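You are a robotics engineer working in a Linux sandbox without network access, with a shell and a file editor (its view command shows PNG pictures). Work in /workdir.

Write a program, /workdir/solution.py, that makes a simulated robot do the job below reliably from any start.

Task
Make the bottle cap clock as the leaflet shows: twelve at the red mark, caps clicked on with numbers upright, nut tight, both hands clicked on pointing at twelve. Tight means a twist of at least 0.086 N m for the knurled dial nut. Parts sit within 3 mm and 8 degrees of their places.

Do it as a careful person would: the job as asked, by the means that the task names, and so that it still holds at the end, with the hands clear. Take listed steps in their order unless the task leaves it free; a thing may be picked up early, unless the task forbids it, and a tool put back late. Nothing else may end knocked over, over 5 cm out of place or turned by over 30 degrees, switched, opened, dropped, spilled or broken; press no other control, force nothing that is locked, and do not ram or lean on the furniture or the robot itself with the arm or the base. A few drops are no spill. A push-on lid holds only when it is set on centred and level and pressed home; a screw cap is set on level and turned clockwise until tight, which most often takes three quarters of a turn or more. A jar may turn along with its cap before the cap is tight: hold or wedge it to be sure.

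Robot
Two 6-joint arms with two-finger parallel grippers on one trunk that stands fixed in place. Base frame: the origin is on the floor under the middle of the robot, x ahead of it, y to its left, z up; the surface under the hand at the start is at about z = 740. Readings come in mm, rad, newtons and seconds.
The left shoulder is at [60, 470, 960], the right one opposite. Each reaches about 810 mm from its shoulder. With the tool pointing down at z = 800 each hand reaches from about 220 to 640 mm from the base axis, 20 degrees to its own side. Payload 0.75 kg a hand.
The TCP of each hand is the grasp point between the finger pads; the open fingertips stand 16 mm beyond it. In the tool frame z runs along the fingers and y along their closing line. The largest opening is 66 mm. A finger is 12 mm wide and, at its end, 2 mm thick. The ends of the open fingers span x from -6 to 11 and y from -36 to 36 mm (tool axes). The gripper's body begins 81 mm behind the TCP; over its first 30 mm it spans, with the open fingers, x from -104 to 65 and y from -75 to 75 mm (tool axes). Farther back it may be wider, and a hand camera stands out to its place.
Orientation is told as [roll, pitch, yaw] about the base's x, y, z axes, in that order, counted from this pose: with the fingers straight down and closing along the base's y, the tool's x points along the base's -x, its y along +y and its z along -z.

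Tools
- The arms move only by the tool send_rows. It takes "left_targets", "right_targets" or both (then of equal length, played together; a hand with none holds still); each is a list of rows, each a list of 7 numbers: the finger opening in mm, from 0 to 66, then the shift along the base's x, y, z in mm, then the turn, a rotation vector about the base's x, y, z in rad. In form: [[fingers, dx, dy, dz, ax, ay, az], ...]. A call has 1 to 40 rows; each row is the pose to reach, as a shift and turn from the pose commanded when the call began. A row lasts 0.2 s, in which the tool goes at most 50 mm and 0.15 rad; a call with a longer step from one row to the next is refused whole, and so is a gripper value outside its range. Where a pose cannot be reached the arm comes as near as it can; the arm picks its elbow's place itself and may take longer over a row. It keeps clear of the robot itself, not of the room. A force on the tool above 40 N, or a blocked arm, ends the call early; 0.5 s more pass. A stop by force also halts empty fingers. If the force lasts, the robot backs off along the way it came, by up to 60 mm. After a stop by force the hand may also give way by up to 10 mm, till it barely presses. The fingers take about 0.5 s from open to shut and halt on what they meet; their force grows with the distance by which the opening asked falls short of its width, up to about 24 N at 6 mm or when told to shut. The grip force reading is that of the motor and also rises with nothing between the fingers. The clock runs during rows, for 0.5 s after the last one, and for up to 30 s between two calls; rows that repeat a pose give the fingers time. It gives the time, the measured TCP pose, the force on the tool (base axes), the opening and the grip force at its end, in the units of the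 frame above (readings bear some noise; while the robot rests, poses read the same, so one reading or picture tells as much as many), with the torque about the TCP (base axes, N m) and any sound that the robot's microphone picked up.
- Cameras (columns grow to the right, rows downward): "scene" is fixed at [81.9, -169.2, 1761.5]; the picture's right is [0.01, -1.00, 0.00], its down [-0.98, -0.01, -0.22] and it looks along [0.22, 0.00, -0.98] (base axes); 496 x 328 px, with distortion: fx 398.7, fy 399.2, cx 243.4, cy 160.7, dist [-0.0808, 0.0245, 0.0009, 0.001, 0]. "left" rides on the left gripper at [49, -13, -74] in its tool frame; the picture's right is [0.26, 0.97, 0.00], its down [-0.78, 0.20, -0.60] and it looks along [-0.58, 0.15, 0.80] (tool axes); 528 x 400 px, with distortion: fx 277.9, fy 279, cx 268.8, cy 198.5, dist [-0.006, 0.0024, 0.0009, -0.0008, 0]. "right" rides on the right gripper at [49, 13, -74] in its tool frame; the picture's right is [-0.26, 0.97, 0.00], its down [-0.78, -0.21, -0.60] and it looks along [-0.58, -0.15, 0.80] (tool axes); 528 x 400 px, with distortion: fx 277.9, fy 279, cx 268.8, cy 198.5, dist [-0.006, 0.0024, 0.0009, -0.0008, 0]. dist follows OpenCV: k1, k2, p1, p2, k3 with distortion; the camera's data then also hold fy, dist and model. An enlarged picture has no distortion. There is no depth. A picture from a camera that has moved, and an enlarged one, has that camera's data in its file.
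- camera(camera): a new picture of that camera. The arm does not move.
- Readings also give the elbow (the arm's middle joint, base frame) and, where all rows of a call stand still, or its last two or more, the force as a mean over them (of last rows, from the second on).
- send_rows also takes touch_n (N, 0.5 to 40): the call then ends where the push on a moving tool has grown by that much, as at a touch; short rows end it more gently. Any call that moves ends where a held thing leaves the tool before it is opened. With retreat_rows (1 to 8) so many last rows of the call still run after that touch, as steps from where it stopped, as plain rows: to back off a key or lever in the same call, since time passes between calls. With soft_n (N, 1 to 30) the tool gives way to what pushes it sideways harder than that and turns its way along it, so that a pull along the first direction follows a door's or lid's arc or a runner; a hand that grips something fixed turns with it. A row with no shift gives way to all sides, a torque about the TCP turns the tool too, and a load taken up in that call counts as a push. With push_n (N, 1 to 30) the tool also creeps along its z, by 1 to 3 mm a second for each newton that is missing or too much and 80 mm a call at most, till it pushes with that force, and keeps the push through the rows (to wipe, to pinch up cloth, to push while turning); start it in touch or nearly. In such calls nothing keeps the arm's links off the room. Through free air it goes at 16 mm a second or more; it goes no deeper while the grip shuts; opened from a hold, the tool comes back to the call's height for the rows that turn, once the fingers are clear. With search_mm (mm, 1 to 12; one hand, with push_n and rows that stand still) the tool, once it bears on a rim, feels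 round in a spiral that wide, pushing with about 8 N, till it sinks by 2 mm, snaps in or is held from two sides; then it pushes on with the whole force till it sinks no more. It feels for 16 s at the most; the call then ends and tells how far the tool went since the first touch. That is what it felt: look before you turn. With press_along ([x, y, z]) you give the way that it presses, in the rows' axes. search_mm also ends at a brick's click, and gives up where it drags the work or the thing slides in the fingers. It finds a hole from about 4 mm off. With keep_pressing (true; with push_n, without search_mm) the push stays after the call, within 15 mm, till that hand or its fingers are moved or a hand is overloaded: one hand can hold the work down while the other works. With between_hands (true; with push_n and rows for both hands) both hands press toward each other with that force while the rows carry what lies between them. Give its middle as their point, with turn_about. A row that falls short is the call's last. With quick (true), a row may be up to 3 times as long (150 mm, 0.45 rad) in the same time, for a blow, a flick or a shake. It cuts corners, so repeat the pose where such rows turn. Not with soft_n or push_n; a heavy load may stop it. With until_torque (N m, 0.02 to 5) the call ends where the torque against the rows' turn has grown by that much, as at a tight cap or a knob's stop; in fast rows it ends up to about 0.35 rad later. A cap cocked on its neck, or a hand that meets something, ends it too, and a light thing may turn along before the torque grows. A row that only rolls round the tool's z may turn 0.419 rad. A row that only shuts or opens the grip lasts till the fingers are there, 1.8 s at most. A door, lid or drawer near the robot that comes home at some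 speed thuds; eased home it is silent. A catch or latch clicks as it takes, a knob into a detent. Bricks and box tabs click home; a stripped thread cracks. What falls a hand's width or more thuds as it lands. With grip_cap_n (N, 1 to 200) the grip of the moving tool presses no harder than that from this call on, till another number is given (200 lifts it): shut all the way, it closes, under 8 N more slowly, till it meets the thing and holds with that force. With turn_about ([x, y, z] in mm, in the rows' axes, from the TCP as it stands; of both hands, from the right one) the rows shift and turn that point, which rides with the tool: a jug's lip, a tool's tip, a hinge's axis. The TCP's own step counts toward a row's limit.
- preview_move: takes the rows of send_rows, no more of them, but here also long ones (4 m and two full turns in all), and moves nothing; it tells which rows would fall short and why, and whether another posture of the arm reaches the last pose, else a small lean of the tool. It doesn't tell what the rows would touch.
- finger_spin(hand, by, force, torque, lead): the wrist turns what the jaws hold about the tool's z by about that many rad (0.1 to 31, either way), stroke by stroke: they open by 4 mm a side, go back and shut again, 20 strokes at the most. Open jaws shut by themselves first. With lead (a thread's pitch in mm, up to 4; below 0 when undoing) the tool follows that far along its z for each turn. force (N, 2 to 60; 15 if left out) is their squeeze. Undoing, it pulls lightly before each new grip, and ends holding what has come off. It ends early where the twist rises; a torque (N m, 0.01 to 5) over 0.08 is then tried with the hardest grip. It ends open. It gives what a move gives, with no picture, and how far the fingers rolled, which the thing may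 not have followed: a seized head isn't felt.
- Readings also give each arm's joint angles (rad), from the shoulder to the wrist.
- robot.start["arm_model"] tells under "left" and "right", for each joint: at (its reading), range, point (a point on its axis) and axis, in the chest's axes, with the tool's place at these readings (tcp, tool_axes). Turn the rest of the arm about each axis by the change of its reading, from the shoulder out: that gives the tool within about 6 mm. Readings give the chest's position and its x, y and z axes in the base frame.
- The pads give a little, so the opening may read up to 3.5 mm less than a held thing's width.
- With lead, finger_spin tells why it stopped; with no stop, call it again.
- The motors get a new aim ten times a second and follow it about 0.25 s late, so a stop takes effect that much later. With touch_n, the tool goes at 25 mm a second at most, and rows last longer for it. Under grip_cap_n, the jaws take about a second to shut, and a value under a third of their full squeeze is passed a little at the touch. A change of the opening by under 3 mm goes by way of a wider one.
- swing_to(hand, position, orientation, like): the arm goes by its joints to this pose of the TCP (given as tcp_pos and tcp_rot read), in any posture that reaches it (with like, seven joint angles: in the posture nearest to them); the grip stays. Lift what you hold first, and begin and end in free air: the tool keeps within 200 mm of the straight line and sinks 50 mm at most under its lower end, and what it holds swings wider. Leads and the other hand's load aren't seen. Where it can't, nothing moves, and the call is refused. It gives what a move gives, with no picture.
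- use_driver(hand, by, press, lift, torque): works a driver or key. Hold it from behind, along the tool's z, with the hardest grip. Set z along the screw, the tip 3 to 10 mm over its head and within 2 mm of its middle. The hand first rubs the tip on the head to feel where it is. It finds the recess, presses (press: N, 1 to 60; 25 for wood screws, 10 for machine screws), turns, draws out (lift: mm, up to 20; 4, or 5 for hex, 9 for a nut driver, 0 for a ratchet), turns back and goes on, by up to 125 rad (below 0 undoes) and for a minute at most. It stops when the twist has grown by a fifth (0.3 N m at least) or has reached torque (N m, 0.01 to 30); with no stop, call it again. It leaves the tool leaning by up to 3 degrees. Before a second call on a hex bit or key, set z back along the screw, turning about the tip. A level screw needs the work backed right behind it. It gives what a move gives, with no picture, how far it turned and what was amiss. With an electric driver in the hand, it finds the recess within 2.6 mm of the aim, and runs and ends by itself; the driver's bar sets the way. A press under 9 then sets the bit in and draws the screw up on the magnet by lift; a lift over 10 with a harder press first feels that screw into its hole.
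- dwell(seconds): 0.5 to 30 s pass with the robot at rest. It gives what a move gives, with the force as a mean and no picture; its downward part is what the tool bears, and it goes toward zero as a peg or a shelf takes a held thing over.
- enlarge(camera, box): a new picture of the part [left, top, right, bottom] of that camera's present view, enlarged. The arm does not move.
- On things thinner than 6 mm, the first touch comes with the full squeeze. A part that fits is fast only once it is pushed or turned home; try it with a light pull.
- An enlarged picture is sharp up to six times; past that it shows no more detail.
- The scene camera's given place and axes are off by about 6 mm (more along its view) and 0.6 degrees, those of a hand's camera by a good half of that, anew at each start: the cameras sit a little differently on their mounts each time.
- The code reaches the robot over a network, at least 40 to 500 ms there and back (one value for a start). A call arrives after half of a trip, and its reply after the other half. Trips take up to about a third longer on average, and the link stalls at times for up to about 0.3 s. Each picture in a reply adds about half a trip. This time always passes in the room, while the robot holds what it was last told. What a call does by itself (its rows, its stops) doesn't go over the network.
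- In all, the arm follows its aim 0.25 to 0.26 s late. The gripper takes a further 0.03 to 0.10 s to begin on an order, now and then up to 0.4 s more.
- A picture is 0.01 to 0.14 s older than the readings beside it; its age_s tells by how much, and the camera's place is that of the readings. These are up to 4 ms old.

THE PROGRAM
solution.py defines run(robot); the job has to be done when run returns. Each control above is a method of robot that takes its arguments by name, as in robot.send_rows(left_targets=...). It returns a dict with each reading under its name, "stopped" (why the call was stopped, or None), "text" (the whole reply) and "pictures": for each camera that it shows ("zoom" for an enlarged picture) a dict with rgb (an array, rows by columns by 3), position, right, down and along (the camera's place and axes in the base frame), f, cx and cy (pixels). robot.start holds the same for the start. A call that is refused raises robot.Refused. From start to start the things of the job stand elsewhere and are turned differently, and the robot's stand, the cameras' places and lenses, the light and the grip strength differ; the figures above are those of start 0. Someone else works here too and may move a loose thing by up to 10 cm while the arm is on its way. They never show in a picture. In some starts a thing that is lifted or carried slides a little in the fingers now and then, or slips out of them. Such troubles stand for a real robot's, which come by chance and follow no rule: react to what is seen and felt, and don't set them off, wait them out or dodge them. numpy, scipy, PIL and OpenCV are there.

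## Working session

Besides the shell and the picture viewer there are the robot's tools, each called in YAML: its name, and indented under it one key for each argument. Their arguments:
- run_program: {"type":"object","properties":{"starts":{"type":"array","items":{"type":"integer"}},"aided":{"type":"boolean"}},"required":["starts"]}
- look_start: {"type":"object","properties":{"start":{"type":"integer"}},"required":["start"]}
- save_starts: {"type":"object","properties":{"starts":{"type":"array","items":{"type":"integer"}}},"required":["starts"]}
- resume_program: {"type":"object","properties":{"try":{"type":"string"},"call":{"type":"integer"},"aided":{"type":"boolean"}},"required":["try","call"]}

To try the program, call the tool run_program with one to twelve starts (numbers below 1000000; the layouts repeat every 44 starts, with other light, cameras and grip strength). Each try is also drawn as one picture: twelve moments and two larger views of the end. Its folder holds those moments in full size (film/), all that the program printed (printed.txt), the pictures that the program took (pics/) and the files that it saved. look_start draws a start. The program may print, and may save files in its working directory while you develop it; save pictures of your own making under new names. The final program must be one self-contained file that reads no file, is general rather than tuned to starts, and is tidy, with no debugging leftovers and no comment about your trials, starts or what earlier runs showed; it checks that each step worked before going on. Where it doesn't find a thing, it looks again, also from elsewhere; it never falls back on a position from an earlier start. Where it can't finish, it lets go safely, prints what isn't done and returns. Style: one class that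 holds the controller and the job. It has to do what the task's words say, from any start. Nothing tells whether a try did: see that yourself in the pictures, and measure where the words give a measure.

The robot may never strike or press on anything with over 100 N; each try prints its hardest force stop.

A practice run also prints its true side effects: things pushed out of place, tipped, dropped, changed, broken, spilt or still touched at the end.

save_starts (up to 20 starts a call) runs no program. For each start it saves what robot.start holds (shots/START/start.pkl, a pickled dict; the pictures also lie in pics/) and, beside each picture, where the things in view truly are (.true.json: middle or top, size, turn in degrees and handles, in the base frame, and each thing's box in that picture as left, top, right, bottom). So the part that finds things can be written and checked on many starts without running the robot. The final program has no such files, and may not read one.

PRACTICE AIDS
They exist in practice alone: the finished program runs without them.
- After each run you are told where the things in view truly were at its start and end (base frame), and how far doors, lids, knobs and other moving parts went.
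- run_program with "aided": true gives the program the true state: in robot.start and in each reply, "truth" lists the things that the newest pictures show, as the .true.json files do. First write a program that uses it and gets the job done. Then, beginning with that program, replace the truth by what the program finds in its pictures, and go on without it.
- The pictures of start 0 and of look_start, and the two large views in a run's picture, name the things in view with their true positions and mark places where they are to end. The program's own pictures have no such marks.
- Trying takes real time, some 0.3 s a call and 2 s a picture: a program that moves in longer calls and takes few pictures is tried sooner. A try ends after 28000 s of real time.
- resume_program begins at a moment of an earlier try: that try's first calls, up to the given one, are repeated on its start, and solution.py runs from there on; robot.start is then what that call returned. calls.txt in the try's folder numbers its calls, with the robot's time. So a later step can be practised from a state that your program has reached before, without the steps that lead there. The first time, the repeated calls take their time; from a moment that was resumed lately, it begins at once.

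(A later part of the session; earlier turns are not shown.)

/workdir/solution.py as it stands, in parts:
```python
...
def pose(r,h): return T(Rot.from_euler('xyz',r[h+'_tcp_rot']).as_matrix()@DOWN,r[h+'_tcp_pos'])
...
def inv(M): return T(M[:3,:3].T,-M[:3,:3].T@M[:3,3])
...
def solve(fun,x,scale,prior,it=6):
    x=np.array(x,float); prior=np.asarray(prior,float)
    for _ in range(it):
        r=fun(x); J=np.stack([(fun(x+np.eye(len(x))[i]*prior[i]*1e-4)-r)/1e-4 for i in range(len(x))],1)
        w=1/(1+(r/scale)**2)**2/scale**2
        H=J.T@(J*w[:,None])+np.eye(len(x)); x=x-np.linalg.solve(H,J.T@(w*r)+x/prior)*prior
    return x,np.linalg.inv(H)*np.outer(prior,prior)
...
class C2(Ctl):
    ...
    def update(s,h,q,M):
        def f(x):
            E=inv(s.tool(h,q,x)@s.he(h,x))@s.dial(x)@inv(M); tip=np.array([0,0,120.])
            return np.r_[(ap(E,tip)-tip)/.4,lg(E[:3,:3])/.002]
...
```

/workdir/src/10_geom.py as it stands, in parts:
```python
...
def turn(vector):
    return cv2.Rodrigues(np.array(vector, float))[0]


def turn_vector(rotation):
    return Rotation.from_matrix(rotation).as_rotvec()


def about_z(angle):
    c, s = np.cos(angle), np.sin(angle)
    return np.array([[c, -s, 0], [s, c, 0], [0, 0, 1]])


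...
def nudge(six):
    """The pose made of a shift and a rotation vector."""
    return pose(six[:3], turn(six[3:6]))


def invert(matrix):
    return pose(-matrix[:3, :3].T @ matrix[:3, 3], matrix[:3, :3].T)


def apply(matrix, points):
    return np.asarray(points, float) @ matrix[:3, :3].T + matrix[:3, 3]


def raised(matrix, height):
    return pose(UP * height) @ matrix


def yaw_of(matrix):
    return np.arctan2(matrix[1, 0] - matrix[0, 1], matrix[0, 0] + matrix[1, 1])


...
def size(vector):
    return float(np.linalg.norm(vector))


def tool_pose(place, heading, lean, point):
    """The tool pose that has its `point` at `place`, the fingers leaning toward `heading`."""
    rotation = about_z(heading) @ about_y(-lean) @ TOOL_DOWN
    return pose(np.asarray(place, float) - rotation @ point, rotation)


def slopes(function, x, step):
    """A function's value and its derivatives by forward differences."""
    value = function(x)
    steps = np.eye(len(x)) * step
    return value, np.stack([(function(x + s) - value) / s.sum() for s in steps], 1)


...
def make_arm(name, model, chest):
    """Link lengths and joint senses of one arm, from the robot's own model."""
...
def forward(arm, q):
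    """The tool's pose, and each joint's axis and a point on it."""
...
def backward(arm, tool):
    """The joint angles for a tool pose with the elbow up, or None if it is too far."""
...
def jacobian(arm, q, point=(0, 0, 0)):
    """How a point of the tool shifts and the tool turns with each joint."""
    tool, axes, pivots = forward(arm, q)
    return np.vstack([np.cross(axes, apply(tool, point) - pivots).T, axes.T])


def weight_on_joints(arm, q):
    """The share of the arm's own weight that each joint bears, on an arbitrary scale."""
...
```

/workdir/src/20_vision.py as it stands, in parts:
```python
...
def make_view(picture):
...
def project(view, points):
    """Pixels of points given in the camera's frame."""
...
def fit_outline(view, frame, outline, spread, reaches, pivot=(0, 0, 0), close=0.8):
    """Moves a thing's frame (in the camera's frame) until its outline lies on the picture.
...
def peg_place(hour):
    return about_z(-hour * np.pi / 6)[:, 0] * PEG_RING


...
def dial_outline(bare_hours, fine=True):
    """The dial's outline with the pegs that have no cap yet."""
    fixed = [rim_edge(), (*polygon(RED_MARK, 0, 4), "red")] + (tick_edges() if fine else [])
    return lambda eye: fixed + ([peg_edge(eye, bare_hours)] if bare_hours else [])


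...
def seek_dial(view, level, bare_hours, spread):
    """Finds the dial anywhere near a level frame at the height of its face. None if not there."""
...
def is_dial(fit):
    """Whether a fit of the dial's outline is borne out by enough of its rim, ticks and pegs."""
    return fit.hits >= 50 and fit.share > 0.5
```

```bash
cd /workdir; cat > src/40_fingers.py <<'E'
# ------------------------------------------------------------- the fingers

TIP_Z = 13.05                    # the fingertips' end, in the tool's frame
TIP_NEAR, TIP_FAR = 8.9, -1.0    # its corners toward the camera and away from it
TIP = np.array([(TIP_NEAR + TIP_FAR) / 2, 0, TIP_Z])


def finger_edge(opening):
    """The fingertips' silhouette as the hand's own camera sees it, in the tool's frame."""
    points, normals, tangents = [], [], []
    for side in (-1, 1):
        y = side * (opening / 2 - 0.17)
        near, far = np.array([TIP_NEAR, y, TIP_Z]), np.array([TIP_FAR, y, TIP_Z])
        back = near + [0, side * 1.43, 0]
        for start, run, normal in ((near, far - near, [0, -side, 0]),
                                   (far, np.array([-5.2, side * 1.46, -14]), [0, -side, 0]),
                                   (back, np.array([1.6, side * 10.4, -14]), [1, 0, 1])):
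            for share in np.linspace(0.1, 0.9, 10):
                points.append(start + run * share)
                normals.append(normal)
                tangents.append(run / size(run))
    return np.array(points), np.array(normals, float), "dark", np.array(tangents)


def finger_mask(view, mount, opening):
    """The part of a hand camera's picture that its own fingers cover."""
    mask = np.zeros(view.rgb.shape[:2], np.float32)
    for side in (-1, 1):
        corners = [(x, side * (opening / 2 + y), TIP_Z - back)
                   for back, xs, ys in ((-0.7, (-1.8, 9.7), (-0.8, 2.2)), (55, (-20, 17), (2, 43)))
                   for x in xs for y in ys]
        pixels = project(view, apply(invert(mount), corners))
        cv2.fillConvexPoly(mask, cv2.convexHull(np.round(pixels).astype(np.int32)), 1)
    return mask


E
cat > src/50_ctl.py <<'E'
# ------------------------------------------------------- controller and job

FACE_Z = 775.0                                       # the dial's face, until it is measured
STIFFNESS = np.array([80, 80, 80, 10, 10, 10]) * 1e3  # N mm per rad
DEAD_BAND = np.array([5, 10, 6, 3.5, 3, 4.5]) * 1e-3  # friction, as an angle of the command
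ROW_SHIFT, ROW_TURN = 45.0, 0.14

# The estimate holds 18 errors an arm (joint zeros, sag under weight, camera mount) and the dial.
ARM_ERRORS = np.array([0.035] * 6 + [0.001, 0.01, 0.02, 0.02, 0.02, 0.001] + [4] * 3 + [0.006] * 3)
DIAL = slice(36, 40)


class ClockBuilder:
    def __init__(self, robot):
        self.robot = robot
        start = robot.start
        self.arms = [make_arm(name, start["arm_model"][name], np.array(start["chest position"]))
                     for name in ("left", "right")]
        self.estimate = np.zeros(40)
        self.covariance = np.diag(np.r_[ARM_ERRORS, ARM_ERRORS, 100, 100, 3, 1] ** 2)
        self.sounds = []
        self.take_readings(start)
        for index, arm in enumerate(self.arms):
            arm.errors = slice(18 * index, 18 * index + 18)
            arm.lens = make_view(start["pictures"][arm.name])
            arm.command = forward(arm, arm.q)[0]
            arm.nominal_mount = invert(arm.command) @ arm.lens.pose
            arm.bias, arm.band = np.zeros(6), DEAD_BAND.copy()
            arm.opening, arm.in_step = 66.0, False
        self.bare_hours = list(range(1, 13))

    # ---- readings and the arms' true poses

    def take_readings(self, reply):
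        """Sharpens the noisy joint angles with the tool's pose, and keeps what was heard."""
        self.reply = reply
        for arm in self.arms:
            if f"{arm.name}_tcp_pos" not in reply:
                continue
            q = np.array(reply[f"{arm.name}_joint angles"])[TURNING_JOINTS] * arm.signs
            tool = forward(arm, q)[0]
            rotation = Rotation.from_euler("xyz", reply[f"{arm.name}_tcp_rot"]).as_matrix() @ TOOL_DOWN
            weights = np.array([10] * 3 + [1500] * 3)
            error = np.r_[reply[f"{arm.name}_tcp_pos"] - tool[:3, 3], turn_vector(rotation @ tool[:3, :3].T)]
            slope = jacobian(arm, q) * weights[:, None]
            arm.q = q + np.linalg.solve(slope.T @ slope + 1e6 * np.eye(6), slope.T @ (error * weights))
            arm.width = reply[f"{arm.name}_gripper_width"]
        return reply

    def joint_errors(self, arm, q, estimate=None):
        errors = (self.estimate if estimate is None else estimate)[arm.errors]
        return errors[:6] + errors[6:12] * weight_on_joints(arm, q)

    def tool(self, arm, q=None, estimate=None):
        """Where the tool truly is at these joint readings."""
        q = arm.q if q is None else q
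        return forward(arm, q + self.joint_errors(arm, q, estimate))[0]

    def mount(self, arm, estimate=None):
        """The camera's pose in the tool's frame."""
        return arm.nominal_mount @ nudge((self.estimate if estimate is None else estimate)[arm.errors][12:])

    def dial(self, estimate=None):
        x, y, z, yaw = (self.estimate if estimate is None else estimate)[DIAL]
        return pose([x, y, FACE_Z + z], about_z(yaw))

    def joints_for(self, arm, tool):
        """The joint readings at which the tool truly has this pose, or None."""
        q = backward(arm, tool)
        return None if q is None else q - self.joint_errors(arm, q)

    def strain(self, arm, tool):
        """How near a pose is to the arm's limits: 0 is at ease, from 1 on it is not to be used."""
        q = self.joints_for(arm, tool)
        if q is None:
            return np.inf
        return max(0, (q[1] - 0.95) / 0.17, (0.9 - q[2]) / 0.35, (q[2] - 2.5) / 0.4, (0.55 - q[4]) / 0.3,
                   (q[4] - 1.8) / 0.3, (abs(q[3]) - 0.8) / 0.6, (abs(q[5]) - 2.2) / 0.7)

    def learn(self, misfit, noise):
        """Corrects the estimate so that `misfit`, a function of it, comes to zero."""
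        x = self.estimate
        for _ in range(3):
            error, slope = slopes(misfit, x, 1e-5)
            gain = self.covariance @ slope.T @ np.linalg.inv(slope @ self.covariance @ slope.T + noise)
            x = self.estimate - gain @ (error + slope @ (self.estimate - x))
        self.estimate = x
        self.covariance = self.covariance - gain @ slope @ self.covariance

    # ---- moving

    def send(self, arm, commands, opening=None, **options):
        """Plays joint commands, one a row; steps that are too long are split."""
        if opening is not None:
            arm.opening = float(np.clip(opening, 0, 66))
        poses, last = [], arm.command
        for q in commands:
            goal = forward(arm, np.clip(q, arm.limits[:, 0] + 0.005, arm.limits[:, 1] - 0.005))[0]
            step = np.r_[goal[:3, 3] - last[:3, 3], turn_vector(goal[:3, :3] @ last[:3, :3].T)]
            count = int(max(size(step[:3]) / ROW_SHIFT, size(step[3:]) / ROW_TURN)) + 1
            poses += [pose(last[:3, 3] + step[:3] * k / count, turn(step[3:] * k / count) @ last[:3, :3])
                      for k in range(1, count + 1)]
            last = goal
        for first in range(0, len(poses), 40):
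            batch = poses[first:first + 40]
            rows = [[arm.opening, *(goal[:3, 3] - arm.command[:3, 3]).tolist(),
                     *turn_vector(goal[:3, :3] @ arm.command[:3, :3].T).tolist()] for goal in batch]
            reply = self.take_readings(self.robot.send_rows(**{f"{arm.name}_targets": rows}, **options))
            arm.command = batch[-1]
            if reply["stopped"] or "out of reach" in reply["text"]:
                arm.command, arm.in_step = forward(arm, arm.q + arm.bias)[0], False
                return False
        return True

    def get_in_step(self, arm):
        """Gives the arm an absolute command, so that the shifts of later rows are exact. In free air."""
        tool = forward(arm, arm.q + arm.bias)[0]
        like = np.zeros(7)
        like[TURNING_JOINTS] = arm.q * arm.signs
        angles = Rotation.from_matrix(tool[:3, :3] @ TOOL_DOWN).as_euler("xyz")
        self.take_readings(self.robot.swing_to(hand=arm.name, position=tool[:3, 3].tolist(),
                                               orientation=angles.tolist(), like=like.tolist()))
        arm.command, arm.in_step = tool, True

    def path(self, arm, goal, speed):
        """Joint readings along a straight line to a tool pose, one a row, easing in and out."""
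        start, end = self.tool(arm), self.joints_for(arm, goal)
        if end is None:
            raise RuntimeError(f"the {arm.name} arm cannot reach {goal[:3, 3].round()}")
        rows = max(size(goal[:3, 3] - start[:3, 3]) / (0.2 * speed), np.abs(end - arm.q).max() / 0.1)
        count = int(rows) + 2
        path = []
        for share in np.arange(1, count + 1) / count:
            share -= 0.5 * np.sin(2 * np.pi * share) / (2 * np.pi)
            q = arm.q + (end - arm.q) * share
            on_line = self.joints_for(arm, pose(start[:3, 3] + (goal[:3, 3] - start[:3, 3]) * share,
                                                self.tool(arm, q)[:3, :3]))
            path.append(q if on_line is None or np.abs(on_line - q).max() > 0.5 else on_line)
        return np.array(path)

    def follow(self, arm, path, opening=None):
        """Follows joint readings, leading each joint by its friction, and learns from the miss."""
        start = arm.q
        steps = np.diff(np.vstack([start, path]), axis=0)
        lead = np.clip(steps * len(path) / 0.0015, -1, 1)
        commands = list(path + arm.bias + lead * arm.band)
        if not self.send(arm, commands + [commands[-1], path[-1] + arm.bias], opening):
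            return False
        miss, travel = path[-1] - arm.q, np.abs(path[-1] - start)
        stuck = np.abs(arm.q - start) < 0.0007
        miss = np.clip(miss + stuck * lead[-1] * 0.0015, -0.012, 0.012) * (travel > 0.0012)
        arm.bias += miss * np.where(travel > 0.03, 0.5, 0.3)
        arm.band = np.clip(arm.band + 0.15 * miss * lead[-1], 0.3 * DEAD_BAND, 2.2 * DEAD_BAND)
        return True

    def glide(self, arm, goal, speed=150, opening=None):
        return self.follow(arm, self.path(arm, goal, speed), opening)

    def settle(self, arm, goal, point, across, upward, tries=8):
        """Brings a point of the tool within `across` and `upward` of where a tool pose has it.

        The shoulder and elbow move in coarse jerks, so the wrist alone does the last millimetres.
        """
        for attempt in range(tries + 1):
            tool = self.tool(arm)
            shift = apply(goal, point) - apply(tool, point)
            twist = turn_vector(goal[:3, :3] @ tool[:3, :3].T)
            coarse = abs(shift[2]) > upward or size(shift[:2]) > 3 or size(twist[:2]) > 0.025
            if not coarse and size(shift[:2]) < across and abs(twist[2]) < 0.02:
                return True
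            if attempt == tries:
                return False
            weights = np.array([1, 1, 1 if coarse else 0.1, 60, 60, 60])
            moving = np.array([coarse] * 3 + [True] * 3)
            for _ in range(2):
                slope = jacobian(arm, arm.q, point) * weights[:, None] * moving
                step = np.linalg.solve(slope.T @ slope + 400 * np.eye(6), slope.T @ (np.r_[shift, twist] * weights))
                moving &= np.abs(step) > [0.002, 0.001, 0.003, 0.0005, 0.0005, 0.008]
            if not self.follow(arm, np.array([arm.q + step * moving])):
                return False

    def load(self, arm, force, point):
        """How far the joint commands must lie beyond a contact to press on it with a force."""
        return jacobian(arm, arm.q, point)[:3].T @ force / STIFFNESS

    def set_fingers(self, arm, opening, **options):
        rows = 2 + int(abs(opening - arm.width) / 30)
        return self.send(arm, [arm.q + arm.bias] * rows, opening, **options)

    # ---- looking

    def look(self, arm, place=None, radius=0):
        """A picture of the hand's camera, enlarged to a radius round a place if one is given."""
        if place is None:
            picture = self.robot.camera(camera=arm.name)["pictures"][arm.name]
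        else:
            point = apply(invert(self.tool(arm) @ self.mount(arm)), place)
            height = np.clip(radius * arm.lens.focal[1] / point[2], 34, arm.lens.shape[1] / 2)
            half = arm.lens.shape / arm.lens.shape[1] * height
            middle = np.clip(project(arm.lens, point), half, arm.lens.shape - half)
            box = np.round(np.r_[middle - half, middle + half]).astype(int).tolist()
            picture = self.robot.enlarge(camera=arm.name, box=box)["pictures"]["zoom"]
        view = make_view(picture)
        q = backward(arm, view.pose @ invert(arm.nominal_mount))
        if q is not None and np.abs(q - arm.q).max() < 0.05:
            arm.q = q
        view.q = arm.q
        view.hidden = finger_mask(view, self.mount(arm), arm.width)
        return view

    def camera(self, arm, view, estimate=None):
        """Where the hand's camera truly was for a picture."""
        return self.tool(arm, view.q, estimate) @ self.mount(arm, estimate)

    def learn_from_dial(self, arm, view, fit):
        def misfit(estimate):
            gap = invert(fit.frame) @ invert(self.camera(arm, view, estimate)) @ self.dial(estimate)
            return np.r_[apply(gap, pivot) - pivot, turn_vector(gap[:3, :3])]

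        pivot = apply(invert(fit.frame) @ invert(self.mount(arm)), TIP)
        self.learn(misfit, np.diag(np.array([0.4] * 3 + [0.002] * 3) ** 2) * max(1, 250 / fit.hits))

    def learn_from_fingers(self, arm):
        """Finds where the camera sits on the hand from its own fingertips. Over the bright dial."""
        view = self.look(arm, apply(self.tool(arm), TIP), arm.width / 2 + 6)
        view.hidden = None
        edge = finger_edge(arm.width)
        fit = fit_outline(view, invert(self.mount(arm)), lambda eye: [edge], [3, 3, 3, 1e-3, 1e-3, 1e-3],
                          (30, 16, 8, 4, 2, 2), TIP)
        if fit.share < 0.6:
            return False
        seen = apply(fit.frame, TIP)
        self.learn(lambda estimate: apply(self.mount(arm, estimate), seen) - TIP, np.eye(3) * 0.25 ** 2)
        return True

E
cat > dev/dbg.py <<'E'

import pickle, time as _time
np.set_printoptions(precision=2,suppress=True,linewidth=200)
class Spy:
    def __init__(s,rb): s.rb=rb; s.start=rb.start; s.Refused=rb.Refused; s.n=0; s.pic=None; s.t=0; s.truth=None
    def __getattr__(s,name):
        def call(**kw):
            r=getattr(s.rb,name)(**kw); s.n+=1; s.t=r.get('time',s.t)
            if r.get('pictures'): s.pic=list(r['pictures'].values())[0]
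            if r.get('truth'): s.truth=r['truth']
            ex=[l for l in r['text'].split('\n') if not l.startswith(('left_','right_','chest','time','taken')) and 'joints allow' not in l and 'of its own' not in l]
            if (ex or r['stopped']): print(f'  [{s.n}] {name}',r['stopped'],ex)
            return r
        return call
E
cat > dev/e4.py <<'E'
def run(robot):
    rb=Spy(robot); c=ClockBuilder(rb); log=[]
    try: body(c,rb,log)
    finally: pickle.dump(log,open('log.pkl','wb'))
def body(c,rb,log):
    L,R=c.arms
    def rec(tag,arm,v,**kw): log.append(dict(tag=tag,pic=rb.pic,C=c.camera(arm,v),mount=c.mount(arm),D=c.dial(),width=arm.width,arm=arm.name,**kw))
    def park(a): c.glide(a,tool_pose([350,310*a.side,900],0,0,TIP))
    for a in c.arms:
        q=a.q.copy(); c.get_in_step(a); print('sync',(a.q-q)*1000); park(a)
    rb.camera(camera='scene'); th={t['name']:t for t in rb.truth}; D=np.array([*th['clock dial']['centre'][:2],775.])
    names='one two three four five six seven eight nine ten eleven twelve'.split()
    P={n+1:np.array(th[f'number {k} cap']['centre']) for n,k in enumerate(names)}
    P.update(washer=P[12]+[-15,68,-2],nut=P[12]+[55,68,-2],hour=P[3]+[-44,-68,0],minute=P[3]+[62,-68,0])
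    for a in (L,R):
        d=D-a.shoulder; hd=np.arctan2(d[1],d[0]); u=np.array([np.cos(hd),np.sin(hd),0]); first=True
        for dh,tl,back,z in ((0,0,30,100),(-1.3,0,20,80),(1.3,0,20,80),(0,.55,50,70),(.6,.5,40,60),(-.6,.5,40,60),(0,.2,-20,60),(2.2*a.side,0,40,70),(0,-.2,70,70),(0,0,20,40)):
            M=tool_pose(D-u*back+UP*z,hd+dh,tl,TIP)
            if c.strain(a,M)>1.3: continue
            c.glide(a,M,opening=40); v=c.look(a); C=c.camera(a,v)
            if first: f=seek_dial(v,invert(C)@pose(D),range(1,13),[3,3,10,.06,.06,.01])
            else: f=fit_outline(v,invert(C)@c.dial(),dial_outline(range(1,13)),[5,5,5,.03,.03,.03],(8,6,4,3,2,2))
            if f and is_dial(f):
                if first and a is L: W=C@f.frame; c.estimate[DIAL]=[*W[:2,3],0,yaw_of(W)]
                c.learn_from_dial(a,v,f); first=False
            else: print('no dial')
        m=c.mount(a); print(a.name,c.learn_from_fingers(a),(invert(c.mount(a))@m)[:3,:3].trace().round(3),'mount shift',c.mount(a)[:3,3]-m[:3,3],c.estimate[DIAL],'bias',a.bias*1e3,a.band*1e3)
        v=c.look(a,D+UP*10,15); rec('shaft',a,v)
        c.glide(a,tool_pose(D-u*40+UP*25,hd,.5,TIP)); v=c.look(a); c.learn_from_dial(a,v,fit_outline(v,invert(c.camera(a,v))@c.dial(),dial_outline(range(1,13)),[5,5,5,.03,.03,.03],(4,3,2,2))); v=c.look(a,D+UP*10,15); rec('shaft',a,v)
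        c.glide(a,raised(c.tool(a),30))
        for n,p in P.items():
            if (p[1]-D[1])*a.side<0: continue
            for dh,tl in ((0,0),)+(((-.6*a.side,.35),(.7*a.side,0)) if not isinstance(n,int) or n<3 else ()):
                M=tool_pose(p+UP*22,dh,tl,TIP)
                if c.strain(a,M)>1: print('skip',n,dh); continue
                c.glide(a,M,opening=56); v=c.look(a,p,{'hour':42,'minute':52,'washer':14,'nut':16}.get(n,22)); rec('part',a,v,name=n,p=p)
                if n in('hour','minute'): hub=p-[{'hour':16,'minute':27}[n],0,0]; v=c.look(a,hub,14); rec('hub',a,v,name=n,p=hub)
        park(a)
    # push on the dial with shut fingertips
    a=R; d=D-a.shoulder; hd=np.arctan2(d[1],d[0]); u=np.array([np.cos(hd),np.sin(hd),0])
    for tl in (0,.5):
        spot=D-u*35; spot[2]=c.dial()[2,3]
        c.glide(a,tool_pose(spot+UP*40,hd,tl,TIP),opening=0); M=tool_pose(spot+UP*8,hd,tl,TIP); c.glide(a,M); print('settle',c.settle(a,M,TIP,.5,1))
        q=c.joints_for(a,raised(M,-8))
        for F in (0,3,6,10,15,20,10,0):
            c.send(a,[q+a.bias+c.load(a,-UP*F,TIP)]*4); v=c.look(a) if F in(3,20) else None
            s=''
            if v: f=fit_outline(v,invert(c.camera(a,v))@c.dial(),dial_outline(range(1,13)),[5,5,5,.03,.03,.03],(12,8,4,3,2,2)); s=apply(c.dial()@invert(f.frame)@invert(c.mount(a)),TIP)-spot,f.hits
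            print(tl,F,apply(c.tool(a),TIP)-spot,c.reply['right_mean force'],s)
        c.glide(a,raised(M,30))
    # cap
    for n in (1,3,10):
        p=P[n].copy(); p[2]=757.5; yaw=np.radians(th[f'number {names[n-1]} cap']['yaw']+90)
        M=tool_pose(p,.5+yaw,0,TIP); c.glide(a,raised(M,60),opening=46); c.glide(a,raised(M,15)); c.glide(a,M,40); ok=c.settle(a,M,TIP,.7,.8)
        c.set_fingers(a,0); c.set_fingers(a,0); print('grip',n,ok,apply(c.tool(a),TIP)-p,a.width,c.reply['right_gripper_force'])
        c.glide(a,raised(M,60)); v=c.look(a,apply(c.tool(a),TIP),24); rec('held',a,v,name=n)
        s=apply(c.dial(),peg_place(n)); M=tool_pose(s+UP*.5,.5,0,TIP); c.glide(a,raised(M,40)); c.glide(a,raised(M,7),40); ok=c.settle(a,raised(M,7),TIP,.5,1.5)
        v=c.look(a,s,30); rec('over',a,v,name=n); q=c.joints_for(a,M)
        for F in (0,3,6,10,15,20):
            c.send(a,[q+a.bias+c.load(a,-UP*F,TIP)]*3); print(n,F,apply(c.tool(a),TIP)-s,c.reply['right_mean force'],a.width)
        c.send(a,[a.q+a.bias+c.load(a,-UP*3,TIP)]*2); c.set_fingers(a,42); c.glide(a,raised(M,25)); v=c.look(a,s,30); rec('placed',a,v,name=n); c.glide(a,raised(M,50))
    park(a)
E
cat > mk.sh <<'E'
#!/bin/bash
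cd /workdir; cat src/[0-9]*.py "$@" > solution.py; python3 -c "import solution"
E
./mk.sh dev/dbg.py dev/e4.py
```

```text
(no output)
```

run_program:
  starts: [15]
  aided: true

```text
start 15: the program crashed; ended at 229 s after 125 calls; force stops 2, the hardest at 48 N; side effects: clock dial is still touched; picture: runs/011_start15/film.png
truly, at the start (base frame, mm): clock dial middle [420.0, -31.0, 773.0], turned -90.0 degrees; brass washer middle [397.0, 274.0, 758.0], turned 90.0 degrees; number one cap middle [416.0, -203.0, 760.0], turned -70.0 degrees; number two cap middle [483.0, 142.0, 760.0], turned -125.0 degrees; number three cap middle [417.0, -268.0, 760.0], turned -82.0 degrees; number four cap middle [343.0, 141.0, 760.0], turned -35.0 degrees; number five cap middle [483.0, 207.0, 760.0], turned -105.0 degrees; number six cap middle [486.0, -202.0, 760.0], turned -60.0 degrees; number seven cap middle [343.0, 206.0, 760.0], turned -150.0 degrees; number eight cap middle [487.0, -267.0, 760.0], turned -78.0 degrees; number nine cap middle [413.0, 141.0, 760.0], turned -115.0 degrees; number ten cap middle [346.0, -203.0, 760.0], turned -50.0 degrees; number eleven cap middle [347.0, -268.0, 760.0], turned -98.0 degrees; number twelve cap middle [413.0, 206.0, 760.0], turned -135.0 degrees; knurled dial nut middle [467.0, 275.0, 758.0], turned 90.0 degrees; hour hand middle [373.0, -336.0, 760.0], turned -90.0 degrees
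truly, at the end (base frame, mm): clock dial middle [420.0, -31.0, 773.0], turned -90.0 degrees; number two cap middle [483.0, 142.0, 760.0], turned -125.0 degrees; number four cap middle [343.0, 141.0, 760.0], turned -35.0 degrees; number five cap middle [483.0, 207.0, 760.0], turned -105.0 degrees; number six cap middle [486.0, -202.0, 760.0], turned -60.0 degrees; number seven cap middle [343.0, 206.0, 760.0], turned -150.0 degrees; number eight cap middle [487.0, -267.0, 760.0], turned -78.0 degrees; number nine cap middle [413.0, 141.0, 760.0], turned -115.0 degrees; number ten cap middle [346.0, -203.0, 760.0], turned -50.0 degrees; number eleven cap middle [347.0, -268.0, 760.0], turned -98.0 degrees; number twelve cap middle [413.0, 206.0, 760.0], turned -135.0 degrees; knurled dial nut middle [467.0, 275.0, 758.0], turned 90.0 degrees; minute hand middle [479.0, -335.0, 760.0], turned -90.0 degrees; clock project board middle [400.0, -31.0, 751.0], turned -90.0 degrees; clock leaflet middle [698.0, -85.0, 873.0], turned -95.0 degrees
sync [-0.36  7.61  1.82  2.83  1.71 -0.18]
sync [ 0.47  5.73  2.39 -0.81  1.    0.26]
no dial
no dial
no dial
left True 3.0 mount shift [ 3.75 -1.1  -6.28] [418.19 -35.92  -0.4   -0.  ] bias [  0.15 -26.27  -7.19   1.08  -0.46   0.05] [6.58 8.21 5.74 4.32 3.78 6.4 ]
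right True 3.0 mount shift [-0.01  0.31 -1.62] [418.35 -32.76   1.8   -0.  ] bias [  0.01 -22.35  -7.16  -1.19  -4.04   0.48] [ 5.91 11.    2.76  5.49  2.55  3.88]
skip hour 0.6
settle True
0 0 [1.79 2.   6.29] [-0.7, -0.96, 1.09] 
0 3 [-0.52  0.64  1.85] [0.15, -0.59, 9.41] (array([-0.44,  0.14,  1.65]), 116)
0 6 [-0.04  1.25  1.67] [3.02, 2.0, 18.88] 
0 10 [-0.    1.33  1.53] [3.53, 2.77, 30.37] 
  [123] send_rows stopped in row 3 (right hand): the force on the tool passed its limit at 43 N (the readings are from after the stop); the commanded pose is now the measured one ['stops so far: 1, the hardest at 43 N', 'stopped in row 3 (right hand): the force on the tool passed its limit at 43 N (the readings are from after the stop); the commanded pose is now the measured one']
0 15 [-2.29  2.5   2.07] [5.39, 3.53, 38.29] 
  [124] send_rows stopped in row 4 (right hand): the force on the tool passed its limit at 48 N (the readings are from after the stop); the commanded pose is now the measured one ['stops so far: 2, the hardest at 48 N', 'stopped in row 4 (right hand): the force on the tool passed its limit at 48 N (the readings are from after the stop); the commanded pose is now the measured one']
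Traceback (most recent call last):
  File "solution.py", line 686, in run
    try: body(c,rb,log)
         ~~~~^^^^^^^^^^
  File "solution.py", line 732, in body
    print(tl,F,apply(c.tool(a),TIP)-spot,c.reply['right_mean force'],s)
                                         ~~~~~~~^^^^^^^^^^^^^^^^^^^^
KeyError: 'right_mean force'
```

```bash
cd /workdir && ls && ls src dev runs && cat mk.sh && cat src/10_geom.py
```

```text
dev
mk.sh
mont.py
pics
runs
shots
solution.py
src
start0
v
dev:
a1.py
a2.py
a3.py
a4.py
a5.py
a6.py
a7.py
a8.py
base.py
cal.pkl
ctl.py
dbg.py
e1.py
e2.py
e3.py
e4.py
geo.py
t1.py
vis.py

runs:
004_start4
005_start2
006_start7
006_start8
007_start7
008_start10
008_start16
008_start7
009_start15
009_start16
010_start15
011_start15

src:
10_geom.py
20_vision.py
40_fingers.py
50_ctl.py
#!/bin/bash
cd /workdir; cat src/[0-9]*.py "$@" > solution.py; python3 -c "import solution"
"""Assembles the bottle cap clock with two soft arms, guided by the hand cameras.

Lengths are in mm and angles in rad. A pose is a 4x4 matrix. The x axis of the
dial points at twelve, that of a cap to the top of its number and that of a
clock hand to its point; a part's origin is the middle of its top face.
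"""
from types import SimpleNamespace

import cv2
import numpy as np
from scipy import ndimage
from scipy.spatial.transform import Rotation

cv2.setNumThreads(1)

UP = np.array([0.0, 0.0, 1.0])
TOOL_DOWN = np.diag([-1.0, 1.0, -1.0])


# ---------------------------------------------------------------- geometry

def turn(vector):
    return cv2.Rodrigues(np.array(vector, float))[0]


def turn_vector(rotation):
    return Rotation.from_matrix(rotation).as_rotvec()


def about_z(angle):
    c, s = np.cos(angle), np.sin(angle)
    return np.array([[c, -s, 0], [s, c, 0], [0, 0, 1]])


def about_y(angle):
    c, s = np.cos(angle), np.sin(angle)
    return np.array([[c, 0, s], [0, 1, 0], [-s, 0, c]])


def pose(position=(0, 0, 0), rotation=np.eye(3)):
    matrix = np.eye(4)
    matrix[:3, :3], matrix[:3, 3] = rotation, position
    return matrix


def nudge(six):
    """The pose made of a shift and a rotation vector."""
    return pose(six[:3], turn(six[3:6]))


def invert(matrix):
    return pose(-matrix[:3, :3].T @ matrix[:3, 3], matrix[:3, :3].T)


def apply(matrix, points):
    return np.asarray(points, float) @ matrix[:3, :3].T + matrix[:3, 3]


def raised(matrix, height):
    return pose(UP * height) @ matrix


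def yaw_of(matrix):
    return np.arctan2(matrix[1, 0] - matrix[0, 1], matrix[0, 0] + matrix[1, 1])


def lean_of(matrix):
    return np.arccos(np.clip(matrix[2, 2], -1, 1))


def wrap(angle):
    return (angle + np.pi) % (2 * np.pi) - np.pi


def size(vector):
    return float(np.linalg.norm(vector))


def tool_pose(place, heading, lean, point):
    """The tool pose that has its `point` at `place`, the fingers leaning toward `heading`."""
    rotation = about_z(heading) @ about_y(-lean) @ TOOL_DOWN
    return pose(np.asarray(place, float) - rotation @ point, rotation)


def slopes(function, x, step):
    """A function's value and its derivatives by forward differences."""
    value = function(x)
    steps = np.eye(len(x)) * step
    return value, np.stack([(function(x + s) - value) / s.sum() for s in steps], 1)


# -------------------------------------------------------------- kinematics

TURNING_JOINTS = [0, 1, 3, 4, 5, 6]


def make_arm(name, model, chest):
    """Link lengths and joint senses of one arm, from the robot's own model."""
    at, points, axes, limits = (np.array(model[key])[TURNING_JOINTS]
                                for key in ("at", "point", "axis", "range"))
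    upper, fore, hand = points[2] - points[1], points[4] - points[2], model["tcp"] - points[4]
    signs = np.sign([axes[0, 2], 1, 1, axes[3] @ fore, 1, axes[5] @ hand])
    return SimpleNamespace(
        name=name, side=np.sign(points[1, 1]), shoulder=points[1] + chest, signs=signs,
        upper=size(upper), fore=size(fore), hand=size(hand),
        crook=np.arccos(upper[2] / size(upper)) - at[1],
        limits=np.sort(limits * signs[:, None], axis=1))


def forward(arm, q):
    """The tool's pose, and each joint's axis and a point on it."""
    base = about_z(q[0])
    fore = base @ about_y(q[1] + q[2])
    rolled = fore @ about_z(q[3])
    tool = rolled @ about_y(q[4]) @ about_z(q[5])
    elbow = arm.shoulder + base @ about_y(q[1] + arm.crook)[:, 2] * arm.upper
    wrist = elbow + fore[:, 2] * arm.fore
    axes = np.array([UP, base[:, 1], base[:, 1], fore[:, 2], rolled[:, 1], tool[:, 2]])
    pivots = np.array([arm.shoulder, arm.shoulder, elbow, wrist, wrist, wrist])
    return pose(wrist + tool[:, 2] * arm.hand, tool), axes, pivots


def backward(arm, tool):
    """The joint angles for a tool pose with the elbow up, or None if it is too far."""
    wrist = tool[:3, 3] - tool[:3, 2] * arm.hand - arm.shoulder
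    bend = (wrist @ wrist - arm.upper ** 2 - arm.fore ** 2) / (2 * arm.upper * arm.fore)
    if abs(bend) >= 1:
        return None
    bend = np.arccos(bend)
    base = np.arctan2(wrist[1], wrist[0])
    upper = (np.arctan2(size(wrist[:2]), wrist[2])
             - np.arctan2(arm.fore * np.sin(bend), arm.upper + arm.fore * np.cos(bend)))
    w = (about_z(base) @ about_y(upper + bend)).T @ tool[:3, :3]
    return np.array([base, upper - arm.crook, bend + arm.crook, np.arctan2(w[1, 2], w[0, 2]),
                     np.arccos(np.clip(w[2, 2], -1, 1)), np.arctan2(w[2, 1], -w[2, 0])])


def jacobian(arm, q, point=(0, 0, 0)):
    """How a point of the tool shifts and the tool turns with each joint."""
    tool, axes, pivots = forward(arm, q)
    return np.vstack([np.cross(axes, apply(tool, point) - pivots).T, axes.T])


def weight_on_joints(arm, q):
    """The share of the arm's own weight that each joint bears, on an arbitrary scale."""
    tool, axes, pivots = forward(arm, q)
    ends = np.array([pivots[1], pivots[2], pivots[4], tool[:3, 3]])
    levers = (ends[1:, None] + ends[:-1, None]) / 2 - pivots
    moments = axes[:, 0] * levers[..., 1] - axes[:, 1] * levers[..., 0]
    return (moments * (np.arange(6) < np.array([[2], [4], [6]]))).sum(0) / 500
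```

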